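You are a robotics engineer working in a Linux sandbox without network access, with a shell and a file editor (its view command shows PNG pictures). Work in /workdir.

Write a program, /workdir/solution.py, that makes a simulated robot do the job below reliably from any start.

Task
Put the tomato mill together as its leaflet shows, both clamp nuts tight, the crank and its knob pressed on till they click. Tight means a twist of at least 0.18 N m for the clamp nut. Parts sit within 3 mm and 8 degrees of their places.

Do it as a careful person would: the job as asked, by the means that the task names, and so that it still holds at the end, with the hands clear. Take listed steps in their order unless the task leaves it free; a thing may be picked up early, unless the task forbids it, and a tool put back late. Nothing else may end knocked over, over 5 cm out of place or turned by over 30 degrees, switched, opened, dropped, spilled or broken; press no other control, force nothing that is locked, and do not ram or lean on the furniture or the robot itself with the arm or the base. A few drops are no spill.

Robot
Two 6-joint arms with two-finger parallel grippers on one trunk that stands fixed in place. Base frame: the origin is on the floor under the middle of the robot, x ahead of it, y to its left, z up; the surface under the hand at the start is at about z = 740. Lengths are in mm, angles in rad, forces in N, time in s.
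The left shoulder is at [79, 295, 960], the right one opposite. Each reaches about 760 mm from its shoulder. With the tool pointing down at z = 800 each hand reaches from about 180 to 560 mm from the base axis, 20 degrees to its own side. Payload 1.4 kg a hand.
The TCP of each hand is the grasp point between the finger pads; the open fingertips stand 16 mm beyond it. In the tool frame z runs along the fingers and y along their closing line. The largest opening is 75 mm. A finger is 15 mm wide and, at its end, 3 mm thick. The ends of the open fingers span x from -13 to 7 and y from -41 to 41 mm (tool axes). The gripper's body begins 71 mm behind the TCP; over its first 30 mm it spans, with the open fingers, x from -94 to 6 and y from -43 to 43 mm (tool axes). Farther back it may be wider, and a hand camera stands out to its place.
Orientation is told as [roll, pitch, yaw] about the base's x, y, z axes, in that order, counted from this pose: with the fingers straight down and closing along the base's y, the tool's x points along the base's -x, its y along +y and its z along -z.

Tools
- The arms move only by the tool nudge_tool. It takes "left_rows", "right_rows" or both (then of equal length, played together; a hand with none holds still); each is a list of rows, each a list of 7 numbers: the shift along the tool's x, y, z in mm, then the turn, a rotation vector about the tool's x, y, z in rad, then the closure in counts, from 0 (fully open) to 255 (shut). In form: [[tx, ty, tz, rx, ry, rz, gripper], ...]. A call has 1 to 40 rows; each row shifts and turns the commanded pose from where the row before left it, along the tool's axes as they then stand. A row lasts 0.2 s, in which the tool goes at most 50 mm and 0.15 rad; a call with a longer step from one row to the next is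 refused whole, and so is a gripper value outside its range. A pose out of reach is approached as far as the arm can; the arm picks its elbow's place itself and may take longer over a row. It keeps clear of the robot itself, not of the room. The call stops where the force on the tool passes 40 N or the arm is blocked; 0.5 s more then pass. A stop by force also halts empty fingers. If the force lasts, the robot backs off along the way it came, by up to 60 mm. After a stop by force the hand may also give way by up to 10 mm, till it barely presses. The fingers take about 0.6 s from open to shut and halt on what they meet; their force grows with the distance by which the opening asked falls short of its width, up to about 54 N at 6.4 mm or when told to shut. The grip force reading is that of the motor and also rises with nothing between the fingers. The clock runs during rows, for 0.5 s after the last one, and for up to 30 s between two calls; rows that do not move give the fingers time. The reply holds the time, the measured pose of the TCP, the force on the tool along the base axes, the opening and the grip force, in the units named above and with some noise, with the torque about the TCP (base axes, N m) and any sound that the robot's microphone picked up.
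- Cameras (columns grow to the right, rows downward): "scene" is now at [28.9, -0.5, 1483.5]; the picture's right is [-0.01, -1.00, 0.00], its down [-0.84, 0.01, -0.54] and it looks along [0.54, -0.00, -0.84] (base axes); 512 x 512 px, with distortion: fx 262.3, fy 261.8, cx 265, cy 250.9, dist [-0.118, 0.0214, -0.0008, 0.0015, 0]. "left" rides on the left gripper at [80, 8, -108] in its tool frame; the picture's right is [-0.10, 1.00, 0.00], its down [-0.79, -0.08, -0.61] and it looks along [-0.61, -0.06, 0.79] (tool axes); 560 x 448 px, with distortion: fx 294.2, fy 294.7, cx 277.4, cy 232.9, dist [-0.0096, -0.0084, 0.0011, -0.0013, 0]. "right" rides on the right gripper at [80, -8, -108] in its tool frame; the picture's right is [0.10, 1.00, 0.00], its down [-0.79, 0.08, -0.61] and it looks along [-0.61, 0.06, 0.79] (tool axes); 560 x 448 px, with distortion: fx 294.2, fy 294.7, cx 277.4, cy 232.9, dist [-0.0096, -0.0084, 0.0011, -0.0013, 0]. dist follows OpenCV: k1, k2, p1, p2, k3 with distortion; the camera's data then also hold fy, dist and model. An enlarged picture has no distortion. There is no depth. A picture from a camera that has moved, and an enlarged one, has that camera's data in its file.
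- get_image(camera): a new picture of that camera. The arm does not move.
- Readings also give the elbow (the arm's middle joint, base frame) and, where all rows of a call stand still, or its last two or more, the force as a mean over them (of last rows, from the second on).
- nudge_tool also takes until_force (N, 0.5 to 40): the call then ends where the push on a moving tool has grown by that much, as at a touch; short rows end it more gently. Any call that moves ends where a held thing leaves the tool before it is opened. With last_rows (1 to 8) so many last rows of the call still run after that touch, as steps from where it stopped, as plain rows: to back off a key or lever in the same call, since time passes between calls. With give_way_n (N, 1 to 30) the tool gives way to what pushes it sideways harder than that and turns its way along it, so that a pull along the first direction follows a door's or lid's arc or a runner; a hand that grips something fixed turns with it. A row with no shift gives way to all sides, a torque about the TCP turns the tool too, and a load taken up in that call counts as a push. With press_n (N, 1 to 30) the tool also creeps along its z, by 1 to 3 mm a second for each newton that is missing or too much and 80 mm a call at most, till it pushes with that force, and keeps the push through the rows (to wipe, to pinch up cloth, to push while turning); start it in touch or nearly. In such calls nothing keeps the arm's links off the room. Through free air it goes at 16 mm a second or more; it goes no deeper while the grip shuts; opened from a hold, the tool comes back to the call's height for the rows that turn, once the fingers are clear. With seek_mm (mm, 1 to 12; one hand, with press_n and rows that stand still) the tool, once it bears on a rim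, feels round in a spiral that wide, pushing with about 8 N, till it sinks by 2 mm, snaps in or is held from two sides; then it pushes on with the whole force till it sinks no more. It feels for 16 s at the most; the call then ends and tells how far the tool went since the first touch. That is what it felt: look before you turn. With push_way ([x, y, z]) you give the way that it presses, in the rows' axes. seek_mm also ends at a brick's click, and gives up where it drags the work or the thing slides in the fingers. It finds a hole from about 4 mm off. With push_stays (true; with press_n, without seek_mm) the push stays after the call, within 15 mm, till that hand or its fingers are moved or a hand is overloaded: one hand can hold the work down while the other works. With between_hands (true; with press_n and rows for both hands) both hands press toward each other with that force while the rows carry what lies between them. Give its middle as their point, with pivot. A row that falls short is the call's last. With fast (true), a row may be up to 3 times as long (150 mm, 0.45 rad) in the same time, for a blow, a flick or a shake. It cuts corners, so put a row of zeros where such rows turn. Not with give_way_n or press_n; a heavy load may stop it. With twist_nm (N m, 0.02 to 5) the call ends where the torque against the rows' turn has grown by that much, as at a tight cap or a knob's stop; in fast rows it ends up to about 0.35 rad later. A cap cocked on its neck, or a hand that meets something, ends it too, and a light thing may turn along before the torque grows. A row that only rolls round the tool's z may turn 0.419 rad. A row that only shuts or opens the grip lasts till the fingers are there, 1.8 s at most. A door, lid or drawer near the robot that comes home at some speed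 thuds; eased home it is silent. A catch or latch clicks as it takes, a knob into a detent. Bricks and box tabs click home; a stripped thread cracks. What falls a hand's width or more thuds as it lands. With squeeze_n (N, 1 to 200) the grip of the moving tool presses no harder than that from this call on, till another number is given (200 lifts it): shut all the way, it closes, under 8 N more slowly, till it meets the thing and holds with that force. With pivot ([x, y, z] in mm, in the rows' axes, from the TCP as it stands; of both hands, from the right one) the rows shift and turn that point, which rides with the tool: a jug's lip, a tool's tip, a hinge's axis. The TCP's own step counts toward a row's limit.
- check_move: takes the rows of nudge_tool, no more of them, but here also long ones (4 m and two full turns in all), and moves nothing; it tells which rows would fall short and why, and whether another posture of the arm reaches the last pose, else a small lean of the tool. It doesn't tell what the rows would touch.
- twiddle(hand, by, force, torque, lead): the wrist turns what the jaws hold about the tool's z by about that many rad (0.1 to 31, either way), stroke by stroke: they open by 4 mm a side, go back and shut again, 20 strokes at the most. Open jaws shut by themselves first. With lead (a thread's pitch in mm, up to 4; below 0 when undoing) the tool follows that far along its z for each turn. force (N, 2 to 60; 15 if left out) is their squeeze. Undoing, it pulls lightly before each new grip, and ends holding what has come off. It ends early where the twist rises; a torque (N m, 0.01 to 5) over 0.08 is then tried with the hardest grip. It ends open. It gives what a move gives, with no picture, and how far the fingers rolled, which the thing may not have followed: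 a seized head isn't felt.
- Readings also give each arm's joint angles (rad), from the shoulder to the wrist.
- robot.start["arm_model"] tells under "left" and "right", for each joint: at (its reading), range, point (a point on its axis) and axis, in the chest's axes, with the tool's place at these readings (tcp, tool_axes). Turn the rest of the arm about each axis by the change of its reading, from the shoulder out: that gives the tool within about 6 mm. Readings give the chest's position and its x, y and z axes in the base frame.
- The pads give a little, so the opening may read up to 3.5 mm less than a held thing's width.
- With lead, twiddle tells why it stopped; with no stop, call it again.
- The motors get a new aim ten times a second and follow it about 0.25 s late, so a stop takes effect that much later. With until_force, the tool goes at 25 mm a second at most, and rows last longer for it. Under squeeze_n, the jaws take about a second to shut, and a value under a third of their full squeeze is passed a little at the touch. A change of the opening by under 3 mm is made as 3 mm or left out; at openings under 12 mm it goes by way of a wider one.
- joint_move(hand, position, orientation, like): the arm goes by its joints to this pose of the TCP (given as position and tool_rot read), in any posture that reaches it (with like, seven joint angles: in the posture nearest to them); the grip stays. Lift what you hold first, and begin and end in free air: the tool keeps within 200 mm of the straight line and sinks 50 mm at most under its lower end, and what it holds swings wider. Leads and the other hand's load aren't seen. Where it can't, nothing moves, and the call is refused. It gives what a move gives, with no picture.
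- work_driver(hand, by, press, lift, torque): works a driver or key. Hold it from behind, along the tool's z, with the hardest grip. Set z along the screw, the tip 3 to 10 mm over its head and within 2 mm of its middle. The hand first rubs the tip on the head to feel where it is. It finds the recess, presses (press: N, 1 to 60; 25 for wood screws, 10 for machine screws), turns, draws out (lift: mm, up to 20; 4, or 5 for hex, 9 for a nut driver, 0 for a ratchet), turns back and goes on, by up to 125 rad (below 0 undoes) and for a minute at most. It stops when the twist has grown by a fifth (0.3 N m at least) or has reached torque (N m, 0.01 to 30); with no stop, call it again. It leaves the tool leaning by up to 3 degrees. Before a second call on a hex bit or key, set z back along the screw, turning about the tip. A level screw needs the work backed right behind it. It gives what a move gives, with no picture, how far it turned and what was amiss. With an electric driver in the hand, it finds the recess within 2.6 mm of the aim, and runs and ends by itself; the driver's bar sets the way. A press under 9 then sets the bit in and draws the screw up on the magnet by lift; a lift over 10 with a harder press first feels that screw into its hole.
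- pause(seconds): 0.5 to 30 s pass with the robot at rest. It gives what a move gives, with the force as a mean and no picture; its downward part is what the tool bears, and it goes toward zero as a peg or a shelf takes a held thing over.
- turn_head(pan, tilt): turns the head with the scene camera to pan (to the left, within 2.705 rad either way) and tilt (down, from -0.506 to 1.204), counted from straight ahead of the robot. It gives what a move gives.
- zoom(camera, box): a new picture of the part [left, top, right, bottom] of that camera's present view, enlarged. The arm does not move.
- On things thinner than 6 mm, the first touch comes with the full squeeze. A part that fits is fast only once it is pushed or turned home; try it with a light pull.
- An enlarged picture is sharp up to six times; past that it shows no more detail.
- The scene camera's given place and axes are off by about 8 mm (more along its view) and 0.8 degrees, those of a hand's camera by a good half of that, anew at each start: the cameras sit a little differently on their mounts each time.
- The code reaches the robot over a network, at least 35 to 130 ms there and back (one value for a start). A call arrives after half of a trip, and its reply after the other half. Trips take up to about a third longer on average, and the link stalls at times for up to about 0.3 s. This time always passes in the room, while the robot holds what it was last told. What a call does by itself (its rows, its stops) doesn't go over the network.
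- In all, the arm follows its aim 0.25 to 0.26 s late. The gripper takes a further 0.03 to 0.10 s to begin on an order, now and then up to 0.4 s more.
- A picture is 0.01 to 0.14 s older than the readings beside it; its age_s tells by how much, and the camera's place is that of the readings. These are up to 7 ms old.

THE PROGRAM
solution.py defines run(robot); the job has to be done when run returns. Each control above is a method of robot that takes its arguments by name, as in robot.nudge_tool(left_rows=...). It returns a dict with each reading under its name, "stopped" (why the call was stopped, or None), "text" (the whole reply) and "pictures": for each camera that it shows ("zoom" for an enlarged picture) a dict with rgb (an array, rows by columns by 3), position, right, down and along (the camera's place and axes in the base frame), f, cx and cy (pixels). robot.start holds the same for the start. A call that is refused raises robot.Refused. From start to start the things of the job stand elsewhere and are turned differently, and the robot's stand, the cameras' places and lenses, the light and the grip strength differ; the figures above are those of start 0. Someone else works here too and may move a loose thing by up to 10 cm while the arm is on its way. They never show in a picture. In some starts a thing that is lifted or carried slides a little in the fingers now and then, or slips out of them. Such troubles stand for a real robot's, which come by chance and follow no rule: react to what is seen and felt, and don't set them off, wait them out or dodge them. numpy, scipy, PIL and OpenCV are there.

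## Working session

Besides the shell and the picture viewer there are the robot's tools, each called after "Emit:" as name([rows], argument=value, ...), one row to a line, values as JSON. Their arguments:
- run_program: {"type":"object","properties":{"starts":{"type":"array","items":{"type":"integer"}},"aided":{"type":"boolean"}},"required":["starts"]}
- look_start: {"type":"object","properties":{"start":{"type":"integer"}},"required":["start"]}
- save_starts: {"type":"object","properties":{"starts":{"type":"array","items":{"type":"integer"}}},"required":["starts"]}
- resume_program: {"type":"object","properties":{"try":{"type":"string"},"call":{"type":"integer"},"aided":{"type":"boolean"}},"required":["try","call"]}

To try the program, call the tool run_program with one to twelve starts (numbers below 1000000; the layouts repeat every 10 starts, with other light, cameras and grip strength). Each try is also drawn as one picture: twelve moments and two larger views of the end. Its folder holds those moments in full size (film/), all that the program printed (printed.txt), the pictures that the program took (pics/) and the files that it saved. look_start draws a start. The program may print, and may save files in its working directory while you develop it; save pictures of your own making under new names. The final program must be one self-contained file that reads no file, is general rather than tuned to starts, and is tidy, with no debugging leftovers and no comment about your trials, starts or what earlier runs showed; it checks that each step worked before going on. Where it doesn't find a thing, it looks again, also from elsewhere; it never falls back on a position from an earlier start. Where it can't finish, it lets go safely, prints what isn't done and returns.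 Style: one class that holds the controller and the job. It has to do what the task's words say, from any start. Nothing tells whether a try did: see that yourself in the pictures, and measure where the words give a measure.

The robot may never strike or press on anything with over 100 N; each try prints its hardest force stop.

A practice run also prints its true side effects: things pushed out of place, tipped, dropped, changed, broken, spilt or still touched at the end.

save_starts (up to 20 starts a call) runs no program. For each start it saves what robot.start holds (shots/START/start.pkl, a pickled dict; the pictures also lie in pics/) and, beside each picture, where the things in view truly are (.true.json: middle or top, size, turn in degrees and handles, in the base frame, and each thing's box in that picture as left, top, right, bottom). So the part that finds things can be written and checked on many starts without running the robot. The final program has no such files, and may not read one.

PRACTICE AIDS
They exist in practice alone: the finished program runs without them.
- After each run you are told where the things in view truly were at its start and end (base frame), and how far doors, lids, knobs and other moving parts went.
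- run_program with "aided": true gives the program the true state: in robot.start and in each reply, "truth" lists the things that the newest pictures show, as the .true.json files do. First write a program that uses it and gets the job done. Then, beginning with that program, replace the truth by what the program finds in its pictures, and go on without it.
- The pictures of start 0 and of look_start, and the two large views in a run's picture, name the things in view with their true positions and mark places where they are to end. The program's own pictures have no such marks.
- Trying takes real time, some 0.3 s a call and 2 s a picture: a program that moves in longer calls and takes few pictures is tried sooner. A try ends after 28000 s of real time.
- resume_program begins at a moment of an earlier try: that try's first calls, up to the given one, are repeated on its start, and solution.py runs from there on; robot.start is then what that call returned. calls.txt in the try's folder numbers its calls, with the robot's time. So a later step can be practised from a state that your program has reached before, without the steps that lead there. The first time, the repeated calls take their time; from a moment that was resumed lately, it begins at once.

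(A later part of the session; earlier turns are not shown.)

```bash
cd /workdir && cat src/a_geometry.py src/b_edges.py
```

```text
"""Assembles the tomato mill with two soft arms, guided by the head camera and the hand cameras.

Lengths are in mm and poses are 4 x 4 matrices.  The "world" is the base frame as the head camera
sees it, with the table top at z = TABLE.  A part's own frame has its origin at the middle of its foot.
"""
from itertools import product
from types import SimpleNamespace

import cv2
import numpy as np

TABLE = 740.0
HANDS = ("left", "right")
UP = np.array([0.0, 0.0, 1.0])
FINGERS_DOWN = np.diag([-1.0, 1.0, -1.0])
DEG = np.pi / 180


# ---------------------------------------------------------------- poses

def skew(v):
    return np.array([[0.0, -v[2], v[1]], [v[2], 0.0, -v[0]], [-v[1], v[0], 0.0]])


def rotation(vector):
    return cv2.Rodrigues(np.array(vector, float))[0]


def rotation_vector(matrix):
    half = np.array([matrix[2, 1] - matrix[1, 2], matrix[0, 2] - matrix[2, 0], matrix[1, 0] - matrix[0, 1]]) / 2
    sine = np.linalg.norm(half)
    return half * (np.arctan2(sine, (np.trace(matrix) - 1) / 2) / sine if sine > 1e-12 else 1.0)


def pose_of(position=(0, 0, 0), axes=np.eye(3)):
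    pose = np.eye(4)
    pose[:3, :3], pose[:3, 3] = axes, position
    return pose


def upright(position, yaw=0.0):
    return pose_of(position, rotation(UP * yaw))


def inverse(pose):
    return pose_of(-pose[:3, :3].T @ pose[:3, 3], pose[:3, :3].T)


def apply(pose, points):
    return np.asarray(points, float) @ pose[:3, :3].T + pose[:3, 3]


def shifted(pose, shift):
    return pose_of(pose[:3, 3] + shift, pose[:3, :3])


def displaced(pose, step):
    """The pose shifted by step[:3] and turned about its own origin by step[3:], both in outer axes."""
    return pose_of(pose[:3, 3] + step[:3], rotation(step[3:6]) @ pose[:3, :3])


def step_between(start, end):
    return np.r_[end[:3, 3] - start[:3, 3], rotation_vector(end[:3, :3] @ start[:3, :3].T)]


def yaw_of(pose):
    return np.arctan2(pose[1, 0], pose[0, 0])


def lean_of(pose):
    return np.arccos(np.clip(pose[2, 2], -1, 1))


def wrapped(angle, period=2 * np.pi):
    return (angle + period / 2) % period - period / 2


def tool_axes(yaw, tilt=0.0):
    """Fingers down, the camera looking toward yaw, and the fingertips swung that way by tilt."""
    return rotation(UP * yaw) @ rotation([0, -tilt, 0]) @ FINGERS_DOWN


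def unit(vectors):
    return vectors / np.maximum(np.linalg.norm(vectors, axis=-1, keepdims=True), 1e-12)


# ---------------------------------------------------------------- arm kinematics

JOINTS = [0, 1, 3, 4, 5, 6]
# What is learnt of each arm: joint offsets, a displacement of the tool and one of the shoulder.
ARM_SPREAD = np.r_[[2.5 * DEG] * 6, [5] * 3, [1.0 * DEG] * 3, [10] * 3, [0.7 * DEG] * 3]


def make_chain(model, chest):
    """The six joints of robot.start["arm_model"], in the base frame."""
    return SimpleNamespace(
        axes=unit(np.array(model["axis"], float)[JOINTS]) @ chest[:3, :3].T,
        points=apply(chest, np.array(model["point"])[JOINTS]),
        angles=np.array(model["at"], float)[JOINTS],
        limits=np.array(model["range"], float)[JOINTS],
        tool=chest @ pose_of(model["tcp"], nearest_rotation(np.array(model["tool_axes"]).T)))


def nearest_rotation(matrix):
    left, _, right = np.linalg.svd(matrix)
    return left @ right


def forward(chain, angles):
    """The tool's pose at these joint angles, and its Jacobian."""
    turn, shift = np.eye(3), np.zeros(3)
    axes, points = np.empty((6, 3)), np.empty((6, 3))
    for k in range(6):
        axes[k], points[k] = turn @ chain.axes[k], turn @ chain.points[k] + shift
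        turn = turn @ rotation(chain.axes[k] * (angles[k] - chain.angles[k]))
        shift = points[k] - turn @ chain.points[k]
    pose = pose_of(shift, turn) @ chain.tool
    return pose, np.vstack([np.cross(axes, pose[:3, 3] - points).T, axes.T])


def true_forward(chain, errors, angles):
    """Where the tool truly is at these joint readings, and the Jacobian of that by the arm's errors."""
    pose, jacobian = forward(chain, angles + errors[:6])
    pose = pose @ pose_of(errors[6:9], rotation(errors[9:12]))
    shoulder = pose_of(chain.points[0])
    pose = displaced(shoulder, errors[12:]) @ inverse(shoulder) @ pose
    by_tool, by_shoulder = np.zeros((6, 6)), np.eye(6)
    by_tool[:3, :3] = by_tool[3:, 3:] = pose[:3, :3]
    by_shoulder[:3, 3:] = -skew(pose[:3, 3] - chain.points[0])
    return pose, np.hstack([jacobian, by_tool, by_shoulder])


def rough_joints(chain, tools):
    """Joint angles for a stack of tool poses, in closed form; the elbow is left straight where out of reach."""
    base, shoulder, elbow, wrist, knuckle, roll = chain.points
    crossing = roll + chain.axes[5] * ((knuckle - roll) @ chain.axes[5])
    upper, fore, drop = (np.linalg.norm(v) for v in (elbow - shoulder, wrist - elbow, crossing - wrist))
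    straight = chain.angles[2] - np.arccos(unit(elbow - shoulder) @ unit(wrist - elbow))
    away = (tools @ np.r_[apply(inverse(chain.tool), crossing), 1])[..., :3] - base
    out, along, sense = unit(away * (1, 1, 0)), tools[..., :3, 2], np.sign(chain.axes[0][2])
    pitch = np.arctan2((along * out).sum(-1), -along[..., 2])
    ahead = out * np.cos(pitch)[..., None] + UP * np.sin(pitch)[..., None]
    far = (away * out).sum(-1) - np.linalg.norm((shoulder - base)[:2]) - drop * np.sin(pitch)
    high = away[..., 2] + base[2] - shoulder[2] + drop * np.cos(pitch)
    bend = np.arccos(np.clip((far ** 2 + high ** 2 - upper ** 2 - fore ** 2) / (2 * upper * fore), -1, 1))
    lift = np.arctan2(far, high) - np.arctan2(fore * np.sin(bend), upper + fore * np.cos(bend))
    return np.stack([
        sense * np.arctan2(out[..., 1], out[..., 0]), lift, bend + straight, np.pi - pitch - lift - bend - straight,
        np.pi / 2 - sense * np.arcsin(np.clip((along * np.cross(UP, out)).sum(-1), -1, 1)),
        -sense * np.arctan2(-(ahead * tools[..., :3, 1]).sum(-1), -(ahead * tools[..., :3, 0]).sum(-1))], -1)


def solve_joints(chain, goal, angles=None, errors=None):
    """Joint readings that bring the tool (as read, or with errors: truly) to the goal, or None."""
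    if angles is None:
        angles = np.maximum(rough_joints(chain, goal), [-np.pi, -np.pi, 0.6, -np.pi, -np.pi, -np.pi])
    for _ in range(25):
        pose, jacobian = forward(chain, angles) if errors is None else true_forward(chain, errors, angles)
        miss = step_between(pose, goal)
        if np.abs(miss[:3]).max() < 0.005 and np.abs(miss[3:]).max() < 2e-5:
            return angles
        change = np.linalg.lstsq(jacobian[:, :6], miss, rcond=None)[0]
        angles = angles + change * min(1.0, 0.5 / np.abs(change).max())
        if angles[2] < 0.26:
            break
    return None


# ---------------------------------------------------------------- cameras

def camera_pose(picture):
    axes = np.array([picture["right"], picture["down"], picture["along"]], float).T
    return pose_of(picture["position"], nearest_rotation(axes))


def make_view(picture, pose):
    """A picture with its lens and its camera's pose; `clear` marks the pixels that may be used."""
    rgb = np.asarray(picture["rgb"], np.float32)
    return SimpleNamespace(
        rgb=rgb, pose=pose, clear=np.ones(rgb.shape[:2], np.float32), cache={},
        focal=np.array([picture["f"], picture.get("fy", picture["f"])], float),
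        centre=np.array([picture["cx"], picture["cy"]], float),
        distortion=np.array(picture.get("dist", np.zeros(5)), float))


def project(view, points):
    local = (np.asarray(points, float) - view.pose[:3, 3]) @ view.pose[:3, :3]
    flat = local[..., :2] / np.maximum(local[..., 2:], 1.0)
    if view.distortion.any():
        k1, k2, p1, p2, k3 = view.distortion
        x, y = flat[..., 0], flat[..., 1]
        r2 = np.minimum(x * x + y * y, 3.0)
        gain = 1 + r2 * (k1 + r2 * (k2 + r2 * k3))
        flat = np.stack([x * gain + 2 * p1 * x * y + p2 * (r2 + 2 * x * x),
                         y * gain + 2 * p2 * x * y + p1 * (r2 + 2 * y * y)], -1)
    return flat * view.focal + view.centre


def on_level(view, pixels, height):
    """The points at this height that the pixels look at."""
    pixels = np.asarray(pixels, float)
    flat = cv2.undistortPoints(((pixels - view.centre) / view.focal).reshape(-1, 1, 2), np.eye(3), view.distortion)
    rays = np.c_[flat[:, 0], np.ones(len(flat))] @ view.pose[:3, :3].T
    points = view.pose[:3, 3] + rays * (height - view.pose[2, 3]) / rays[:, 2:]
    return points.reshape(pixels.shape[:-1] + (3,))


def box_around(view, points, size):
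    """The box of a picture of this size (rows, columns) to enlarge for seeing these points."""
    size, pixels = np.array(size[::-1]), project(view, points)
    low, high = np.clip(pixels.min(0), 0, size), np.clip(pixels.max(0), 0, size)
    half = size * max(((high - low) / size).max(), 1 / 5) / 2
    middle = np.clip((low + high) / 2, half, size - half)
    return [int(round(edge)) for edge in np.r_[middle - half, middle + half]]


def sample(image, pixels, border=cv2.BORDER_CONSTANT):
    grid = np.asarray(pixels, np.float32)
    values = cv2.remap(image, grid.reshape(len(grid), -1, 2), None, cv2.INTER_LINEAR, borderMode=border)
    return values.reshape(grid.shape[:-1] + image.shape[2:])


def blurred(image, sigma):
    return cv2.GaussianBlur(image, (0, 0), sigma)


def pixels_per_mm(view, point):
    return view.focal[0] / max((point - view.pose[:3, 3]) @ view.pose[:3, 2], 1.0)


def redness(rgb):
    return (rgb[..., 0] - rgb[..., 1]) / (rgb[..., 0] + rgb[..., 1] + 20)


def mosaic(views):
    """One view made of overlapping enlargements taken from the same place."""
    focal = min(view.focal[0] for view in views)
    low = np.min([-view.centre / view.focal for view in views], 0) * focal
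    high = np.max([(view.clear.shape[::-1] - view.centre) / view.focal for view in views], 0) * focal
    grid = np.stack(np.meshgrid(np.arange(low[0], high[0]), np.arange(low[1], high[1])), -1) / focal
    total, weight = np.zeros(grid.shape[:2] + (3,), np.float32), np.zeros(grid.shape[:2], np.float32)
    for view in views:
        pixels = grid * view.focal + view.centre
        inside = np.pad(np.ones(np.array(view.clear.shape) - 4, np.uint8), 2)
        share = sample(cv2.distanceTransform(inside, cv2.DIST_C, 3), pixels)
        total += sample(view.rgb, pixels) * share[..., None]
        weight += share
    whole = make_view({"rgb": total / np.maximum(weight, 1e-6)[..., None], "f": focal, "cx": -low[0], "cy": -low[1]},
                      views[0].pose)
    whole.clear = (weight > 4).astype(np.float32)
    return whole


# ---------------------------------------------------------------- outlines and their fit to a picture

def path(corners, spacing=2.0, closed=False):
    """Points along a chain of straight edges, each with its direction: rows of six numbers."""
    corners = np.array(list(corners) + list(corners[:1]) * closed, float)
    run = np.r_[0, np.cumsum(np.linalg.norm(np.diff(corners, axis=0), axis=1))]
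    count = max(2, int(round(run[-1] / spacing)))
    at = (np.arange(count) + 0.5) * run[-1] / count
    edge = np.searchsorted(run, at) - 1
    direction = unit(np.diff(corners, axis=0))[edge]
    return np.hstack([corners[edge] + direction * (at - run[edge])[:, None], direction])


def ring(radius, z, x=0.0, count=None):
    """Points on a level circle, whose radius may be a function of the angle."""
    count = count or int(np.clip(radius * 3 + 12, 16, 100))

    def at(angle):
        r = radius(angle) if callable(radius) else radius
        return np.c_[x + r * np.cos(angle), r * np.sin(angle), np.full(count, z)]

    angles = (np.arange(count) + 0.5) * 2 * np.pi / count
    return np.hstack([at(angles), unit(at(angles + 1e-3) - at(angles - 1e-3))])


def hexagon(radius, z, spacing=1.0):
    return path([(radius * np.cos(a), radius * np.sin(a), z) for a in np.arange(6) * 60 * DEG], spacing, True)


def rectangle(x0, x1, half_width, z, spacing=2.0):
    return path([(x0, -half_width, z), (x1, -half_width, z), (x1, half_width, z), (x0, half_width, z)], spacing, True)


def rounded(z, radius, side=1):
    """The profile of an upper edge (or, with side -1, a lower one) that is rounded off."""
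    return [(radius * (np.cos(a) - 1), z + side * radius * (np.sin(a) - 1)) for a in np.linspace(0, np.pi / 2, 13)]


def shape(edges=(), posts=(), rims=(), solids=()):
    """What shows of a thing.

    edges: sharp edges.  posts: upright cylinders (x, radius, z0, z1), seen by their two sides.
    rims: bodies seen from above by their silhouettes, each as its plan (anticlockwise) and its profile of (outward, z).
    solids: what hides edges, as (z0, z1, test of x and y).  lie: the pose of all these, if the thing has toppled.
    """
    return SimpleNamespace(edges=list(edges), posts=list(posts), rims=list(rims), solids=list(solids), lie=np.eye(4))


def joined(*shapes):
    return shape(*(sum((getattr(s, kind) for s in shapes), []) for kind in ("edges", "posts", "rims", "solids")))


def tube(radius, z0, z1, x=0.0, bore=-1.0):
    return z0, z1, lambda u, v: np.abs(np.hypot(u - x, v) - (radius + bore) / 2) < (radius - bore) / 2 - 0.15


def slab(x0, x1, half_width, z0, z1):
    return z0, z1, lambda u, v: (u > x0 + 0.15) & (u < x1 - 0.15) & (np.abs(v) < half_width - 0.15)


def hidden(form, pose, points, eye):
    """Which points a thing at this pose hides from the eye."""
    points, eye = (apply(inverse(pose @ form.lie), place) for place in (points, eye))
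    result, rays = np.zeros(len(points), bool), unit(eye - points)
    steep = np.where(np.abs(rays[:, 2:]) < 1e-3, 1e-3, rays[:, 2:])
    for z0, z1, inside in form.solids:
        near, far = np.maximum(np.sort(((z0, z1) - points[:, 2:]) / steep), 0.4).T
        shares = np.linspace(0, 1, int((z1 - z0) / 2) + 2)
        way = near[:, None] + np.outer(np.minimum(far - near, 2.5 * (z1 - z0)), shares)
        result |= inside(points[:, :1] + rays[:, :1] * way, points[:, 1:2] + rays[:, 1:2] * way).any(1) & (far > near)
    return result


def outline(form, pose, eye, covers=()):
    """World points and directions of the edges that the eye sees; covers are (shape, pose) in front."""
    own = pose @ form.lie
    local = apply(inverse(own), eye)
    rows = list(form.edges)
    for x, radius, z0, z1 in form.posts:
        away = np.hypot(local[0] - x, local[1])
        if away > 0.12 * abs(local[2]):
            for angle in np.arctan2(local[1], local[0] - x) + np.array([-1, 1]) * np.arccos(min(radius / away, 1)):
                foot = np.array([x + radius * np.cos(angle), radius * np.sin(angle), 0])
                rows.append(path([foot + UP * z0, foot + UP * z1], max(1.0, (z1 - z0) / 20)))
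    for plan, profile in form.rims:
        profile, outward = np.array(profile, float), np.cross(plan[:, 3:], UP)
        beyond = ((plan[:, :3] - local) * outward).sum(1)[:, None] + profile[:, 0]
        widest = profile[np.arctan2(beyond, local[2] - profile[:, 1]).argmax(1)]
        rows.append(np.c_[plan[:, :2] + outward[:, :2] * widest[:, :1], widest[:, 1], plan[:, 3:]])
    rows = np.vstack(rows)
    points = apply(own, rows[:, :3])
    seen = ~np.any([hidden(*cover, points, eye) for cover in [(form, pose), *covers]], 0)
    return points[seen], rows[seen, 3:] @ own[:3, :3].T


def in_picture(view, points, directions):
    """Pixels of edge points, and the edges' normals in the picture."""
    pixels = project(view, points)
    along = unit(project(view, points + 0.1 * directions) - pixels)
    return pixels, along[:, ::-1] * [1, -1]


def edge_image(view):
    """Smoothed brightness and redness, and the slope that noise alone gives them."""
    if "edges" not in view.cache:
        bright = blurred(view.rgb.mean(2), 1.0)
        red = blurred(np.maximum(redness(blurred(view.rgb, 0.7)) - 0.08, 0), 0.8)
        image = np.dstack([22 * np.sqrt(bright + 8), 220 * red])
        slopes = [cv2.Sobel(image, -1, *order, scale=1 / 8) for order in ((1, 0), (0, 1))]
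        size = np.sqrt((slopes[0] ** 2 + slopes[1] ** 2).sum(2))[view.clear > 0.5]
        view.cache["edges"] = image, slopes, max(float(np.percentile(size, 40)) if size.size else 1.0, 0.2)
    return view.cache["edges"]


def direction_field(view, sigma):
    """Per pixel, the doubled angle of the edge there, as a vector that is long where the edge is plain."""
    sigma = round(max(sigma, 0.5) * 2) / 2
    if sigma not in view.cache:
        _, (gx, gy), noise = edge_image(view)
        energy = (gx * gx + gy * gy).sum(2)
        scale = view.clear / (0.4 * energy + blurred(energy, 2.0) + (3 * noise) ** 2)
        field = np.dstack([(gx * gx - gy * gy).sum(2) * scale, (2 * gx * gy).sum(2) * scale])
        view.cache[sigma] = blurred(field, sigma) * float(np.hypot(1, sigma / 1.3))
    return view.cache[sigma]


def match_grid(view, form, pose, reach, step, covers=()):
    """How well the outline meets edges at each level shift within reach: the shifts and their scores."""
    ticks = np.arange(-int(reach / step), int(reach / step) + 1) * step
    shifts = np.stack(np.meshgrid(ticks, ticks, indexing="ij"), -1).reshape(-1, 2)
    points, directions = outline(form, pose, view.pose[:3, 3], covers)
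    if len(points) < 5:
        return shifts, np.zeros(len(shifts))
    pixels, normals = in_picture(view, points, directions)
    flow = np.stack([project(view, points + axis) - pixels for axis in np.eye(3)[:2]]).astype(np.float32)
    spots = (shifts.astype(np.float32) @ flow.reshape(2, -1)).reshape(len(shifts), -1, 2) + pixels.astype(np.float32)
    field = direction_field(view, 0.5 * step * pixels_per_mm(view, points.mean(0)))
    doubled = np.c_[normals[:, 0] ** 2 - normals[:, 1] ** 2, 2 * normals[:, 0] * normals[:, 1]].astype(np.float32)
    return shifts, sample(field, spots).reshape(len(shifts), -1) @ doubled.ravel() / len(points)


def best_match(view, form, pose, reach, turns=(0.0,), covers=()):
    """The level shift and the turn about its own axis at which a thing's outline meets the most edges."""
    step = max(1.5 / pixels_per_mm(view, pose[:3, 3]), reach / 25)
    best, best_score = pose, -1.0
    for turn in turns:
        turned = pose @ upright((0, 0, 0), turn)
        shifts, scores = match_grid(view, form, turned, reach, step, covers)
        if scores.max() > best_score:
            best, best_score = shifted(turned, np.r_[shifts[scores.argmax()], 0]), scores.max()
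    return best, best_score


def edges_across(view, pixels, normals, reach):
    """Along each normal: where edges of that direction cross it (in pixels), and how plain they are."""
    _, (gx, gy), noise = edge_image(view)
    ticks = np.arange(-reach - 0.5, reach + 0.6, 0.5)
    along = normals[:, ::-1] * [-1, 1]
    spots = pixels[:, None] + ticks[None, :, None] * normals[:, None]
    sx, sy = (sum(sample(g, spots + side * along[:, None]) for side in (-2, 0, 2)) / 3 for g in (gx, gy))
    across = np.linalg.norm(sx * normals[:, None, :1] + sy * normals[:, None, 1:], axis=2)
    aside = np.linalg.norm(sx * along[:, None, :1] + sy * along[:, None, 1:], axis=2)[:, 1:-1]
    before, here, after = across[:, :-2], across[:, 1:-1], across[:, 2:]
    peak = (here >= before) & (here > after) & (here > 1.5 * noise) & (here > 2.2 * aside)
    places = ticks[1:-1] + 0.25 * np.clip((after - before) / np.maximum(2 * here - before - after, 1e-6), -1, 1)
    return places, peak * here ** 2 / (here ** 2 + (3 * noise) ** 2), here


def refine(view, form, pose, spread, covers=(), slack=1.0):
    """Draws an outline onto the picture's edges; spread tells how far each of the six freedoms may be off.

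    Gives the pose, the share of the outline that lies on edges, the number of its points in sight and the
    covariance of the pose.
    """
    start, spread = pose, np.maximum(np.array(spread, float), 1e-6)
    scale = pixels_per_mm(view, pose[:3, 3])
    fine = max(0.7, 0.16 * scale)
    for width in np.geomspace(max(slack * scale, 1.5 * fine), fine, 5):
        points, directions = outline(form, pose, view.pose[:3, 3], covers)
        pixels, normals = in_picture(view, points, directions)
        seen = sample(view.clear, pixels) > 0.99 if len(points) else np.zeros(0, bool)
        if seen.sum() < 8:
            return SimpleNamespace(pose=start, share=0.0, count=0, covariance=np.diag(spread ** 2))
        points, pixels, normals = points[seen], pixels[seen], normals[seen]
        by_shift = np.stack([((project(view, points + 0.1 * axis) - pixels) * normals).sum(1) * 10
                             for axis in np.eye(3)], 1)
        jacobian = np.hstack([by_shift, np.cross(points - pose[:3, 3], by_shift)])
        places, plain, steep = edges_across(view, pixels, normals, np.ceil(3.5 * width))
        step, so_far = np.zeros(6), step_between(start, pose)
        for _ in range(4):
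            near = plain * np.exp(-0.5 * ((places - (jacobian @ step)[:, None]) / width) ** 2)
            pull = near * np.sqrt(steep)
            aim = (pull * places).sum(1) / (pull.sum(1) + 1e-9)
            weight = near.sum(1) / (near.sum(1) + 0.3) / (1.5 * width) ** 2
            information = jacobian.T @ (jacobian * weight[:, None]) + np.diag(spread ** -2)
            step = np.linalg.solve(information, jacobian.T @ (weight * aim) - so_far / spread ** 2)
        pose = displaced(pose, step)
    return SimpleNamespace(pose=pose, share=float(near.max(1).mean()), count=len(points),
                           covariance=np.linalg.inv(information))
```

```bash
cd /workdir && cat src/c_parts.py src/d_finding.py src/e_calibration.py
```

```text
# ---------------------------------------------------------------- the mill's parts and the fingers

STUD = 97.0     # from the bowl's axis to each stud
PITCH = 1.0     # of the studs' thread
CRANK_ARM = 56.0
BAR_REST = 12.0     # the height of the wooden rest on which the bar lies
ANY_TILT = [*range(0, 56, 5), *range(-5, -31, -5)]      # degrees by which the tool can lean near the table
EITHER_WAY = [(0, 0, 0, 0), (0, 0, 0, 180)]             # the two grasps that close along a part's y


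def knurled(radius, z):
    return ring(lambda a: radius - 0.85 * np.clip(1 - (wrapped(a, 45 * DEG) / (10.7 * DEG)) ** 2, 0, 1), z, count=64)


def blade(start):
    def at(radius, share):
        angle = (start + 140 * share) * DEG
        return radius * np.cos(angle), radius * np.sin(angle), 2 + 20.3 * share ** 1.9

    return [path([at(12, 0), at(45, 0)]), path([at(12, 1), at(45, 1)]),
            path([at(46, share) for share in np.linspace(0, 1, 30)], 2.5)]


def tab(side):
    plan = path([(side * x, side * y, 0) for x, y in ((88, -13), (110, -13), (110, 13), (88, 13))])
    return shape([ring(2, 130, side * STUD)], [(side * STUD, 2.8, 113, 128)],
                 [(plan, rounded(108, 0.7, -1) + rounded(112, 0.7))],
                 [tube(2.8, 112, 129, side * STUD), slab(side * STUD - 12.6, side * STUD + 12.6, 12.6, 108.5, 111.5)])


def fingers(width, tool):
    """The fingers and their slide as a cover: something that hides edges."""
    solids = [slab(-10, 94, 50, 62, 66)]
    for z in range(-16, 64, 8):
        back, thick = 8 + 0.85 * (z + 24), np.interp(z + 8, (-16, 12, 40, 64), (3.5, 8.5, 20.5, 33))
        solids.append((z, z + 8, lambda u, v, back=back, thick=thick:
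                       (u > -8) & (u < back) & (np.abs(np.abs(v) - (width + thick) / 2 - 0.5) < thick / 2)))
    return shape(solids=solids), tool @ pose_of(axes=FINGERS_DOWN)


def finger_edges(width):
    edges = []
    for side in (-1, 1):
        for corners, spacing in (([(6.5, 2.07, 15), (6.5, 6.9, -12), (6.5, 18.6, -40)], 2.0),
                                 ([(6.5, 0.6, 14.45), (6.5, 1.6, 14.45)], 0.17),
                                 ([(5, 0, 16), (-6.2, 0, 16), (-36, 0, -24)], 2.0)):
            edges.append(path([(x, side * (width / 2 + out), z) for x, out, z in corners], spacing))
    return shape(edges)


def kind(round_part, rest=shape(), stand_in=shape(), **facts):
    """round_part looks the same however the thing is turned; in a search, stand_in takes the place of the rest.

    period: the turn in degrees after which it looks the same again.  keyed: whether that turn matters in the mill.
    bulk: upright cylinders (x, y, radius, top) that enclose it.  plain: the least match that counts as seeing it.
    width, grip: its width in the fingers, and the height of their tips above its foot.
    gape: how much wider they come down over it.  give: how much farther they may close on it.
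    grasps: where and how it may be gripped, as (x, y, z, yaw in degrees).  spare_grasps: good only for moving it.
    tilts: how the tool may lean while fitting it.  weight: in N, where that counts.
    seat: the height of its foot in the finished mill.  clicks: whether it is a push fit.
    entry: how far above its seat it first meets what takes it.  loose: how far above its seat it may stop sliding.
    peg: the part that enters its hole.  guides: parts that stay in sight beside it while it is lowered.
    """
    usual = dict(period=0, keyed=False, gape=22, give=5, grasps=[(0, 0, 0, yaw) for yaw in range(0, 360, 10)],
                 spare_grasps=[], weight=0, clicks=False, loose=0, peg=None, guides=[], righted=None)
    part = SimpleNamespace(core=joined(round_part, stand_in), form=joined(round_part, rest), **{**usual, **facts})
    part.bulk = np.array(part.bulk, float)
    part.height = part.bulk[:, 3].max()
    return part


def toppled(form, lean, swing, grip_at, width, turn=(0, 0, 0), **facts):
    """A part that has fallen over toward x by `lean` degrees, in a frame on the table under the point to grip.

    turn is how it was turned before it fell, as a rotation vector in degrees.  righted is the pose of that frame
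    once a hand has swung the part back by `swing` degrees, from where it goes on by its own weight.
    """
    def resting(degrees):
        axes = rotation([0, degrees * DEG, 0]) @ rotation(np.multiply(turn, DEG))
        pose = pose_of(axes=axes) @ inverse(pose_of(grip_at))
        return shifted(pose, -UP * apply(pose, points)[:, 2].min())

    points = np.vstack(form.edges)[:, :3]
    usual = dict(period=360, keyed=True, plain=0.6, width=width, gape=13, grip=2.5, grasps=EITHER_WAY,
                 tilts=ANY_TILT, righted=resting(lean - swing) @ inverse(resting(lean)),
                 bulk=[(x, y, 3, z) for x, y, z in apply(resting(lean), points[::7])])
    part = kind(form, **{**usual, **facts})
    part.form.lie = part.core.lie = resting(lean)
    return part


KINDS = {
    "bowl": kind(
        shape([ring(87.05, 109.8), ring(85.25, 111), ring(43.85, 43), ring(50.8, 43)],
              solids=[tube(r + 2.4, z, z + 1, bore=r) for z in range(48, 109, 2) for r in [51.6 + (z - 47) * 0.54]]),
        joined(tab(-1), tab(1)),
        period=180, plain=0.28, width=27, grip=104,
        bulk=[(x, y, 10, top) for r, top in ((79, 111), (66, 85)) for x, y in ring(r, 0, count=30)[:, :2]]
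        + [(x, 0, radius, top) for x in (-STUD, STUD) for radius, top in ((18, 112), (4, 130))]
        + [(0, y, 13, 112) for y in range(100, 181, 16)]),
    "disc": kind(
        shape([ring(49.9, 3), ring(4.5, 23)], [(0, 6, 4, 20)], solids=[tube(6, 3, 20.5), tube(50, 0, 2.8)]),
        plain=0.48, width=12, grip=9, tilts=range(0, 21, 5), seat=43, entry=6,
        bulk=[(0, 0, 50, 3), (0, 0, 6, 23)]),
    "paddle": kind(
        shape([ring(10.95, 25)], [(0, 5, 30, 82), (0, 11, 14, 24), (0, 4.7, 84, 94)],
              solids=[tube(5, 25, 83), tube(4.3, 83, 94.5), tube(11, 0, 24.8)]),
        shape(blade(0) + blade(180) + [hexagon(3.57, 97)]), shape([ring(3.3, 97)]),
        period=180, keyed=True, plain=0.44, width=10, grip=62, tilts=range(0, 46, 5), seat=46, entry=20,
        peg="disc", bulk=[(0, 0, 46, 22), (0, 0, 6, 97)]),
    "bar": kind(
        shape([ring(8.1, 4.7)]),
        shape([rectangle(-110, 110, 14, z, 4.0) for z in (0, 4.7)] + [ring(3.6, 4.7, x) for x in (-STUD, STUD)],
              solids=[(0, 4.7, lambda u, v: (np.abs(u) < 110) & (np.abs(v) < 13.9) & (np.hypot(u, v) > 8.2)
                       & (np.hypot(np.abs(u) - STUD, v) > 3.7))]),
        period=180, keyed=True, plain=0.5, width=28, gape=13, grip=-5, tilts=range(0, 46, 5), weight=1.5,
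        grasps=[(x, 0, z, yaw) for x in (0, -15, 15, -30, 30) for z in (0, 5) for yaw in (0, 180)],
        seat=112.5, entry=30.5, bulk=[(x, 0, 17, 5) for x in range(-96, 97, 16)]),
    "bush": kind(
        shape([ring(12, 17), ring(5.47, 17), ring(12, 8), ring(7.75, 0)], [(0, 12, 8, 17)],
              solids=[tube(12, 8, 17, bore=5.5), tube(7.75, 0, 8, bore=5.5)]),
        plain=0.65, width=24, grip=10, tilts=range(0, 21, 5), seat=109.5, entry=33.5, loose=2.5,
        peg="paddle", guides=["bar"], bulk=[(0, 0, 12, 17)]),
    "nut": kind(
        shape([ring(3.25, 15)], solids=[tube(13.2, 5.1, 14), tube(12.2, 14, 14.8)]),
        shape([knurled(13, 15), knurled(13.97, 14), knurled(13.97, 5)]), shape([ring(13.6, 14), ring(13.6, 5)]),
        period=45, plain=0.6, width=27.5, grip=3.5, tilts=[0], seat=117.5, entry=12.5, loose=6,
        peg="bowl", guides=["bar"], bulk=[(0, 0, 14, 15)]),
    "crank": kind(
        shape([], [(0, 11, 7, 13)], [(ring(10.95, 0), [(0, 0)] + rounded(16, 2))], [tube(10.7, 0.5, 15)]),
        shape([hexagon(5.15, 16), ring(3, 27, CRANK_ARM)], [(CRANK_ARM, 4, 7, 24)],
              [(path([(12, -8, 0), (66, -8, 0), (66, 8, 0), (12, 8, 0)]), rounded(0, 1.5, -1) + rounded(6, 1.5))],
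              [slab(0, 65.6, 7.6, 1, 5), tube(4, 5, 24.5, CRANK_ARM)]), shape([ring(4.7, 16)]),
        period=360, keyed=True, plain=0.47, width=21, grip=8, tilts=range(0, 16, 5), seat=129, entry=14, loose=4,
        clicks=True, peg="paddle", guides=["bush", "bar"],
        bulk=[(0, 0, 11, 16), (CRANK_ARM, 0, 4, 27)] + [(x, 0, 10, 6) for x in range(16, 61, 11)]),
    "knob": kind(
        shape([ring(10.95, 0)], [(0, 10.95, 1, 20)], [(ring(13.9, 0), [(-3, 22), (0, 28.2)] + rounded(40, 5.9))],
              [tube(10.9, 0, 22), tube(13.4, 28, 35)]),
        plain=0.56, width=28, grip=21, tilts=range(0, 16, 5), seat=135, entry=21, loose=6, clicks=True,
        peg="crank", guides=["crank"], bulk=[(0, 0, 14, 40)]),
}

REST_EDGE = path([(side * x, side * y, BAR_REST) for side in (1, -1)
                  for x, y in ((44, -5), (44, -20), (56, -20), (56, 20), (44, 20), (44, 5))], 3, True)
REST = kind(shape([REST_EDGE]), period=180, plain=0.45,
            bulk=[(x, y, 1, 6) for x in range(-50, 51, 5) for y in range(-15, 16, 5) if y == 0 or abs(x) == 50])

BUSH_ALL_ROUND = joined(KINDS["bush"].form, shape([ring(5.47, 0), ring(7.75, 8)], [(0, 7.75, 0, 8)]))
NUT_ALL_ROUND = joined(KINDS["nut"].core, shape([ring(3.25, 0), ring(7, 0)], [(0, 7, 0, 5), (0, 13.6, 5, 14)],
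                                                solids=[tube(7, 0, 5)]))
KNOB_ALL_ROUND = shape([ring(4.5, 0), ring(10.95, 0), ring(13.9, 28.2), ring(11, 39.2)],
                       [(0, 10.95, 1, 20), (0, 13.9, 28, 35)], solids=KINDS["knob"].form.solids + [tube(11, 22, 39)])
CRANK_ALL_ROUND = shape([ring(10.95, 0.5, count=24), ring(10.6, 15, count=24), ring(3, 27, CRANK_ARM, 6),
                         hexagon(5.15, 0, 2.5), hexagon(5.15, 16, 2.5),
                         *(path([(9, -y, z), (66, -y, z), (66, y, z), (9, y, z)], 3.5)
                           for y, z in ((7.2, 0.1), (8, 1.5), (8, 4.5), (7.2, 5.9)))],
                        [(0, 11, 1, 14), (CRANK_ARM, 4, 7, 24)], solids=KINDS["crank"].form.solids)
LIES = {
    "bar": [toppled(KINDS["bar"].form, 28, 0, (0, 0, 2.3), 27, (0, 0, 90), plain=0.5, grip=0.5,
                    grasps=[(0, y, 0, yaw) for y in (0, -20, 20) for yaw in (90, 270)],
                    righted=pose_of((18, 0, 0)))],      # it leans on its rest, and is drawn off that
    "bush": [toppled(BUSH_ALL_ROUND, 62, 50, (0, 0, 12.5), 24), toppled(BUSH_ALL_ROUND, 90, 70, (0, 0, 12.5), 24),
             toppled(BUSH_ALL_ROUND, 180, 70, (0, 0, 12.5), 24, period=0)],
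    "nut": [toppled(NUT_ALL_ROUND, 90, 70, (0, 0, 11), 27.5),
            toppled(NUT_ALL_ROUND, 180, 70, (0, 0, 11), 27.5, period=0)],
    "crank": [*(toppled(CRANK_ALL_ROUND, 90, 50, (CRANK_ARM, 0, 19), 16, (0, 0, 87 * side), plain=0.42, give=12,
                        grasps=[(0, 0, 0, 0), (5, 0, 1.5, 180)],
                        spare_grasps=[(-11, -CRANK_ARM * side, 2, yaw) for yaw in (90, 270)]) for side in (1, -1)),
              toppled(CRANK_ALL_ROUND, 180, 45, (0, 0, 8), 22, (-7.4, 7.4, 90), plain=0.42, grip=6,
                      grasps=[(0, 0, 0, 90), (0, 0, 0, 270)])],
    "knob": [toppled(KNOB_ALL_ROUND, 84, 70, (0, 0, 31), 28),
             toppled(KNOB_ALL_ROUND, 180, 50, (0, 0, 31), 28, period=0)],
}


# ---------------------------------------------------------------- finding the parts

SEARCH_AREA = (205, 720, -450, 430)


def candidates(view, form, height, area, count, turns=(0.0,)):
    """The poses within the area (x0, x1, y0, y1) at which an outline meets the most edges."""
    x0, x1, y0, y1 = area
    places, scores = [], []
    for x in np.arange(x0 + 45, x1 + 45, 90):
        for y in np.arange(y0 + 45, y1 + 45, 90):
            shifts, by_turn = zip(*(match_grid(view, form, upright((x, y, height), turn), 45, 1.5) for turn in turns))
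            places.append(np.c_[shifts[0] + (x, y), np.take(turns, np.argmax(by_turn, 0))])
            scores.append(np.max(by_turn, 0))
    places, scores = np.vstack(places), np.concatenate(scores)
    for _ in range(count):
        x, y, turn = places[scores.argmax()]
        scores[np.abs(places[:, :2] - (x, y)).max(1) < 8] = -np.inf
        yield upright((x, y, height), turn)


def colour_at(view, pose, points):
    return np.median(sample(view.rgb, project(view, apply(pose, points[:, :3]))), 0)


def colours_fit(view, name, part, pose):
    """Tells the small round parts from each other and from the food on the white board."""
    if name == "crank" and part.righted is not None:
        hub = (pose @ part.form.lie)[:3, 3]
        dark, bright = np.percentile(sample(view.rgb, project(view, hub + ring(26, 0)[:, :3])).mean(1), (25, 75))
        return bright < 1.5 * dark
    if name not in ("nut", "knob", "bush"):
        return True
    if part.righted is not None:
        return (redness(colour_at(view, pose, ring(6, part.height / 2))) > 0.11) != (name == "bush")
    top, middle = (colour_at(view, pose, ring(radius, part.height)) for radius in (8.5, 1))
    if (redness(top) > 0.11) == (name == "bush") or (middle[0] < 0.65 * top[0]) == (name == "knob"):
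        return False
    if "table" not in view.cache:
        view.cache["table"] = np.median(view.rgb[view.clear > 0.5][::7])
    return name != "knob" or colour_at(view, pose, ring(26, 0)).mean() < 1.5 * view.cache["table"]


def turns_within(part, degrees):
    """The turns to try for a part whose own turn is known to so many degrees; a nut's never is."""
    degrees = min(degrees if part.period > 90 else 180, part.period / 2)
    return np.arange(-degrees, degrees + 1, 1.5) * DEG


def find(view, name, part, area, height=TABLE):
    """Likely poses of a part that rests at this height within the area, as (score, pose)."""
    lying = part.righted is not None and part.period
    turns = np.arange(0, 360, 6 if name == "crank" else 15) * DEG if lying else [90 * DEG]
    for pose in candidates(view, part.core, height, area, 4 if name in ("bowl", "disc") else 25, turns):
        if colours_fit(view, name, part, pose):
            pose, _ = best_match(view, part.form, pose, 2.5, turns_within(part, 9 if lying else 180))
            pose = refine(view, part.form, pose, [2, 2, 0, 0, 0, 3 * DEG * bool(part.period)], slack=1.5).pose
            score = best_match(view, part.form, pose, 0)[1]
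            if score > part.plain:
                yield score, pose


def behind(view, obstacles):
    """A map of the table that is 1 where these cylinders stand or hide it from the view."""
    chart = np.zeros(MAP_POINTS.shape[:2], np.uint8)
    for x, y, radius, top in obstacles[obstacles[:, 3] > TABLE]:
        ends = (on_level(view, project(view, [(x, y, TABLE), (x, y, top)]), TABLE)[:, :2] - MAP_CORNER)[:, ::-1]
        cv2.line(chart, *ends.round().astype(int).tolist(), 1, int(2.2 * radius) + 6)
    return chart


def open_table(view, obstacles):
    """A map of how far each place is from anything that is neither bare table nor one of these obstacles."""
    known = cv2.dilate(behind(view, obstacles), cv2.getStructuringElement(cv2.MORPH_ELLIPSE, (25, 25)))
    return cv2.distanceTransform(table_grain(view)[1].astype(np.uint8) | known, cv2.DIST_L2, 3)


def fresh_spots(before, now, obstacles):
    """Places of the table where something lies that wasn't there before, and that is none of the obstacles."""
    old, new = (np.log(sample(blurred(view.rgb, 1.5), project(view, MAP_POINTS)) + 20) for view in (before, now))
    sharp = np.hypot(*np.gradient(new, axis=(0, 1))).max(2) > 0.04
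    within = ((MAP_POINTS[..., :2] > SEARCH_AREA[::2]) & (MAP_POINTS[..., :2] < SEARCH_AREA[1::2])).all(2)
    fresh = cv2.dilate((sharp & within & (np.abs(new - old).max(2) > 0.15)).astype(np.float32), np.ones((3, 3)))
    fresh, spots = blurred(fresh * (1 - behind(now, obstacles)), 7), []
    while fresh.max() > 0.2 and len(spots) < 6:
        i, j = np.unravel_index(fresh.argmax(), fresh.shape)
        spots.append(MAP_POINTS[i, j])
        cv2.circle(fresh, (int(j), int(i)), 45, 0, -1)
    return spots


def along_handle(view, pose):
    """The bowl's pose, turned so that its y axis points along the red handle."""
    def stands_out(turned):
        left, middle, right = redness(sample(view.rgb, project(view, apply(turned, lines)))).mean(1)
        return middle - max(left, right)

    lines = np.array([path([(x, 115, 108), (x, 180, 108)])[:, :3] for x in (-14, 0, 14)])
    return max((upright(pose[:3, 3], yaw * DEG) for yaw in range(360)), key=stands_out)


# ---------------------------------------------------------------- calibration on the table's grain

MAP_CORNER = np.array([190.0, -470.0])
MAP_POINTS = np.dstack([np.mgrid[:570, :900].transpose(1, 2, 0) + MAP_CORNER, np.full((570, 900), TABLE)])
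HEAD_SPREAD = np.r_[[10] * 3, [0.8 * DEG] * 3]
PLAY_SPREAD = np.r_[[0.5] * 3, [0.12 * DEG] * 3]     # what one picture's pose may differ from the arm's model


def table_grain(view, covers=()):
    """The fine pattern of the bare table as seen from above, a pixel to the mm, and where it is known."""
    smooth = blurred(view.rgb, 1.5)
    grey = np.log(smooth.mean(2) + 5)
    tint = (smooth[..., 0] - smooth[..., 2]) / (smooth.sum(2) + 10)
    slope = np.hypot(cv2.Sobel(grey, -1, 1, 0), cv2.Sobel(grey, -1, 0, 1)) / 8
    pixels = project(view, MAP_POINTS)
    coarse = MAP_POINTS[3::6, 3::6]
    free = (view.pose[2, 3] - TABLE > 0.5 * np.linalg.norm(coarse - view.pose[:3, 3], axis=2)).ravel()
    for cover in covers:
        free &= ~hidden(*cover, coarse.reshape(-1, 3), view.pose[:3, 3])
    even = cv2.erode(((slope < 0.02) * view.clear).astype(np.float32), np.ones((7, 7)), borderValue=0)
    known = (sample(even, pixels) > 0.99) & np.kron(free.reshape(coarse.shape[:2]), np.ones((6, 6), bool))
    middle = known & (np.abs(MAP_POINTS[..., 1]) < 260) & (MAP_POINTS[..., 0] > 230)
    grey, tint = sample(grey, pixels), sample(blurred(tint, 1.5), pixels)
    if middle.any():
        known &= np.abs(tint - np.median(tint[middle])) < 0.04
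        known &= np.abs(grey - np.median(grey[middle]) + 0.15) < 0.55
    known = cv2.erode(known.astype(np.float32), np.ones((3, 3)))

    def mean_around(image, sigma):
        return blurred(image * known, sigma) / (blurred(known, sigma) + 1e-3)

    grain = sample(blurred(np.log(view.rgb.mean(2) + 5), 0.7), pixels)
    grain -= grain.max()
    grain = mean_around(grain, 1.3) - mean_around(grain, 5)
    return np.clip(grain - mean_around(grain, 5), -0.03, 0.03) * known, known


def grain_matches(seen, chart, reach):
    """Patches of one view of the grain that are found again in the chart: their places in both."""
    half = 20
    size = 2 * half + 1
    usable = np.minimum(cv2.blur(seen[1], (size, size)), cv2.blur(chart[1], (size, size))) > 0.7
    margin, pairs = half + reach, []
    for i in range(margin, usable.shape[0] - margin, 16):
        for j in range(margin, usable.shape[1] - margin, 16):
            if usable[i, j]:
                score = cv2.matchTemplate(chart[0][i - margin:i + margin + 1, j - margin:j + margin + 1],
                                          seen[0][i - half:i + half + 1, j - half:j + half + 1], cv2.TM_CCOEFF_NORMED)
                a, b = np.unravel_index(score.argmax(), score.shape)
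                if score[a, b] > 0.4 and min(a, b) > 0 and max(a, b) < 2 * reach:
                    fine = [(s[2] - s[0]) / (4 * s[1] - 2 * s[0] - 2 * s[2] + 1e-9)
                            for s in (score[a - 1:a + 2, b], score[a, b - 1:b + 2])]
                    pairs.append([MAP_POINTS[i, j], MAP_POINTS[i + a - reach, j + b - reach] + np.r_[fine, 0]])
    pairs = np.array(pairs).reshape(-1, 2, 3)
    if len(pairs) >= 12:
        warp, agree = cv2.findHomography(pairs[:, 0, :2], pairs[:, 1, :2], cv2.RANSAC, 1.5, maxIters=5000)
        if warp is not None and agree.sum() >= 12:
            pairs = pairs[agree.ravel() > 0][::int(agree.sum() / 50) + 1]
            pairs[:, 1, :2] = cv2.perspectiveTransform(pairs[None, :, 0, :2], warp)[0]
            return pairs
    return pairs[:0]


def on_table(view, pixels, pivot):
    """Where pixels meet the table, and how that changes as the camera is displaced about the pivot."""
    points = on_level(view, pixels, TABLE)
    rays = points - view.pose[:3, 3]
    along_table = np.concatenate([np.tile(np.eye(2), (len(rays), 1, 1)), -rays[:, :2, None] / rays[:, 2:, None]], 2)
    turned = np.cross((points - pivot)[:, None], along_table)
    return points[:, :2].ravel(), np.concatenate([along_table, turned], 2).reshape(-1, 6)


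def lens_at(view, pose):
    return SimpleNamespace(focal=view.focal, centre=view.centre, distortion=view.distortion, pose=pose)


def adjust(head, arms, sightings):
    """Corrects the head camera and the arms so that all cameras see the table's grain in the same places.

    A sighting holds the pixels of the same spots in a hand's picture and in the head's.
    """
    size = len(ARM_SPREAD)
    spread = np.r_[HEAD_SPREAD, np.tile(ARM_SPREAD, len(arms))]
    state = np.concatenate([head.errors] + [arm.errors for arm in arms])
    for width in (30, 10, 3, 1, 0.6, 0.6):
        information, pull, plays = np.diag(spread ** -2), -state / spread ** 2, []
        above = lens_at(head.first_view, displaced(head.lens.pose, state[:6]))
        for sighting in sightings:
            arm = arms[sighting.hand]
            columns = np.r_[:6, 6 + size * sighting.hand:6 + size * (sighting.hand + 1)]
            tool, by_errors = true_forward(arm.chain, state[columns[6:]], sighting.angles)
            tool = displaced(tool, sighting.play)
            near, by_tool = on_table(lens_at(sighting.lens, tool @ arm.mount), sighting.pixels, tool[:3, 3])
            far, by_head = on_table(above, sighting.head_pixels, above.pose[:3, 3])
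            miss = far - near
            weight = 1 / (1 + (miss / width) ** 2) / 0.7 ** 2
            jacobian = np.hstack([by_tool, -by_head, by_tool @ by_errors])
            block, push = jacobian.T @ (jacobian * weight[:, None]), jacobian.T @ (weight * miss)
            own = np.linalg.inv(block[:6, :6] + np.diag(PLAY_SPREAD ** -2))
            alone, coupling = own @ (push[:6] - sighting.play / PLAY_SPREAD ** 2), own @ block[:6, 6:]
            information[np.ix_(columns, columns)] += block[6:, 6:] - block[6:, :6] @ coupling
            pull[columns] += push[6:] - block[6:, :6] @ alone
            plays.append((sighting, alone, coupling, columns))
            sighting.miss = float(np.median(np.abs(miss)))
        change = np.linalg.solve(information, pull)
        state = state + change
        for sighting, alone, coupling, columns in plays:
            sighting.play = sighting.play + alone - coupling @ change[columns]
    head.errors = state[:6]
    for k, arm in enumerate(arms):
        arm.errors = state[6 + size * k:6 + size * (k + 1)]


def true_mount(views, given_mount, width):
    """Where a hand's camera truly sits on the tool, from where its views show the open fingers."""
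    form, steps = finger_edges(width), []
    for view in views:
        view = SimpleNamespace(**{**vars(view), "pose": given_mount, "cache": {}})
        pose, _ = max((best_match(view, form, pose_of((0, 0, z)), 14) for z in range(-12, 13, 3)), key=lambda m: m[1])
        for _ in range(2):
            pose = refine(view, form, pose_of(pose[:3, 3]), [4] * 3 + [0.5 * DEG] * 3, slack=1.5).pose
        steps.append(step_between(np.eye(4), pose))
    return inverse(displaced(np.eye(4), np.median(steps, 0))) @ given_mount
```

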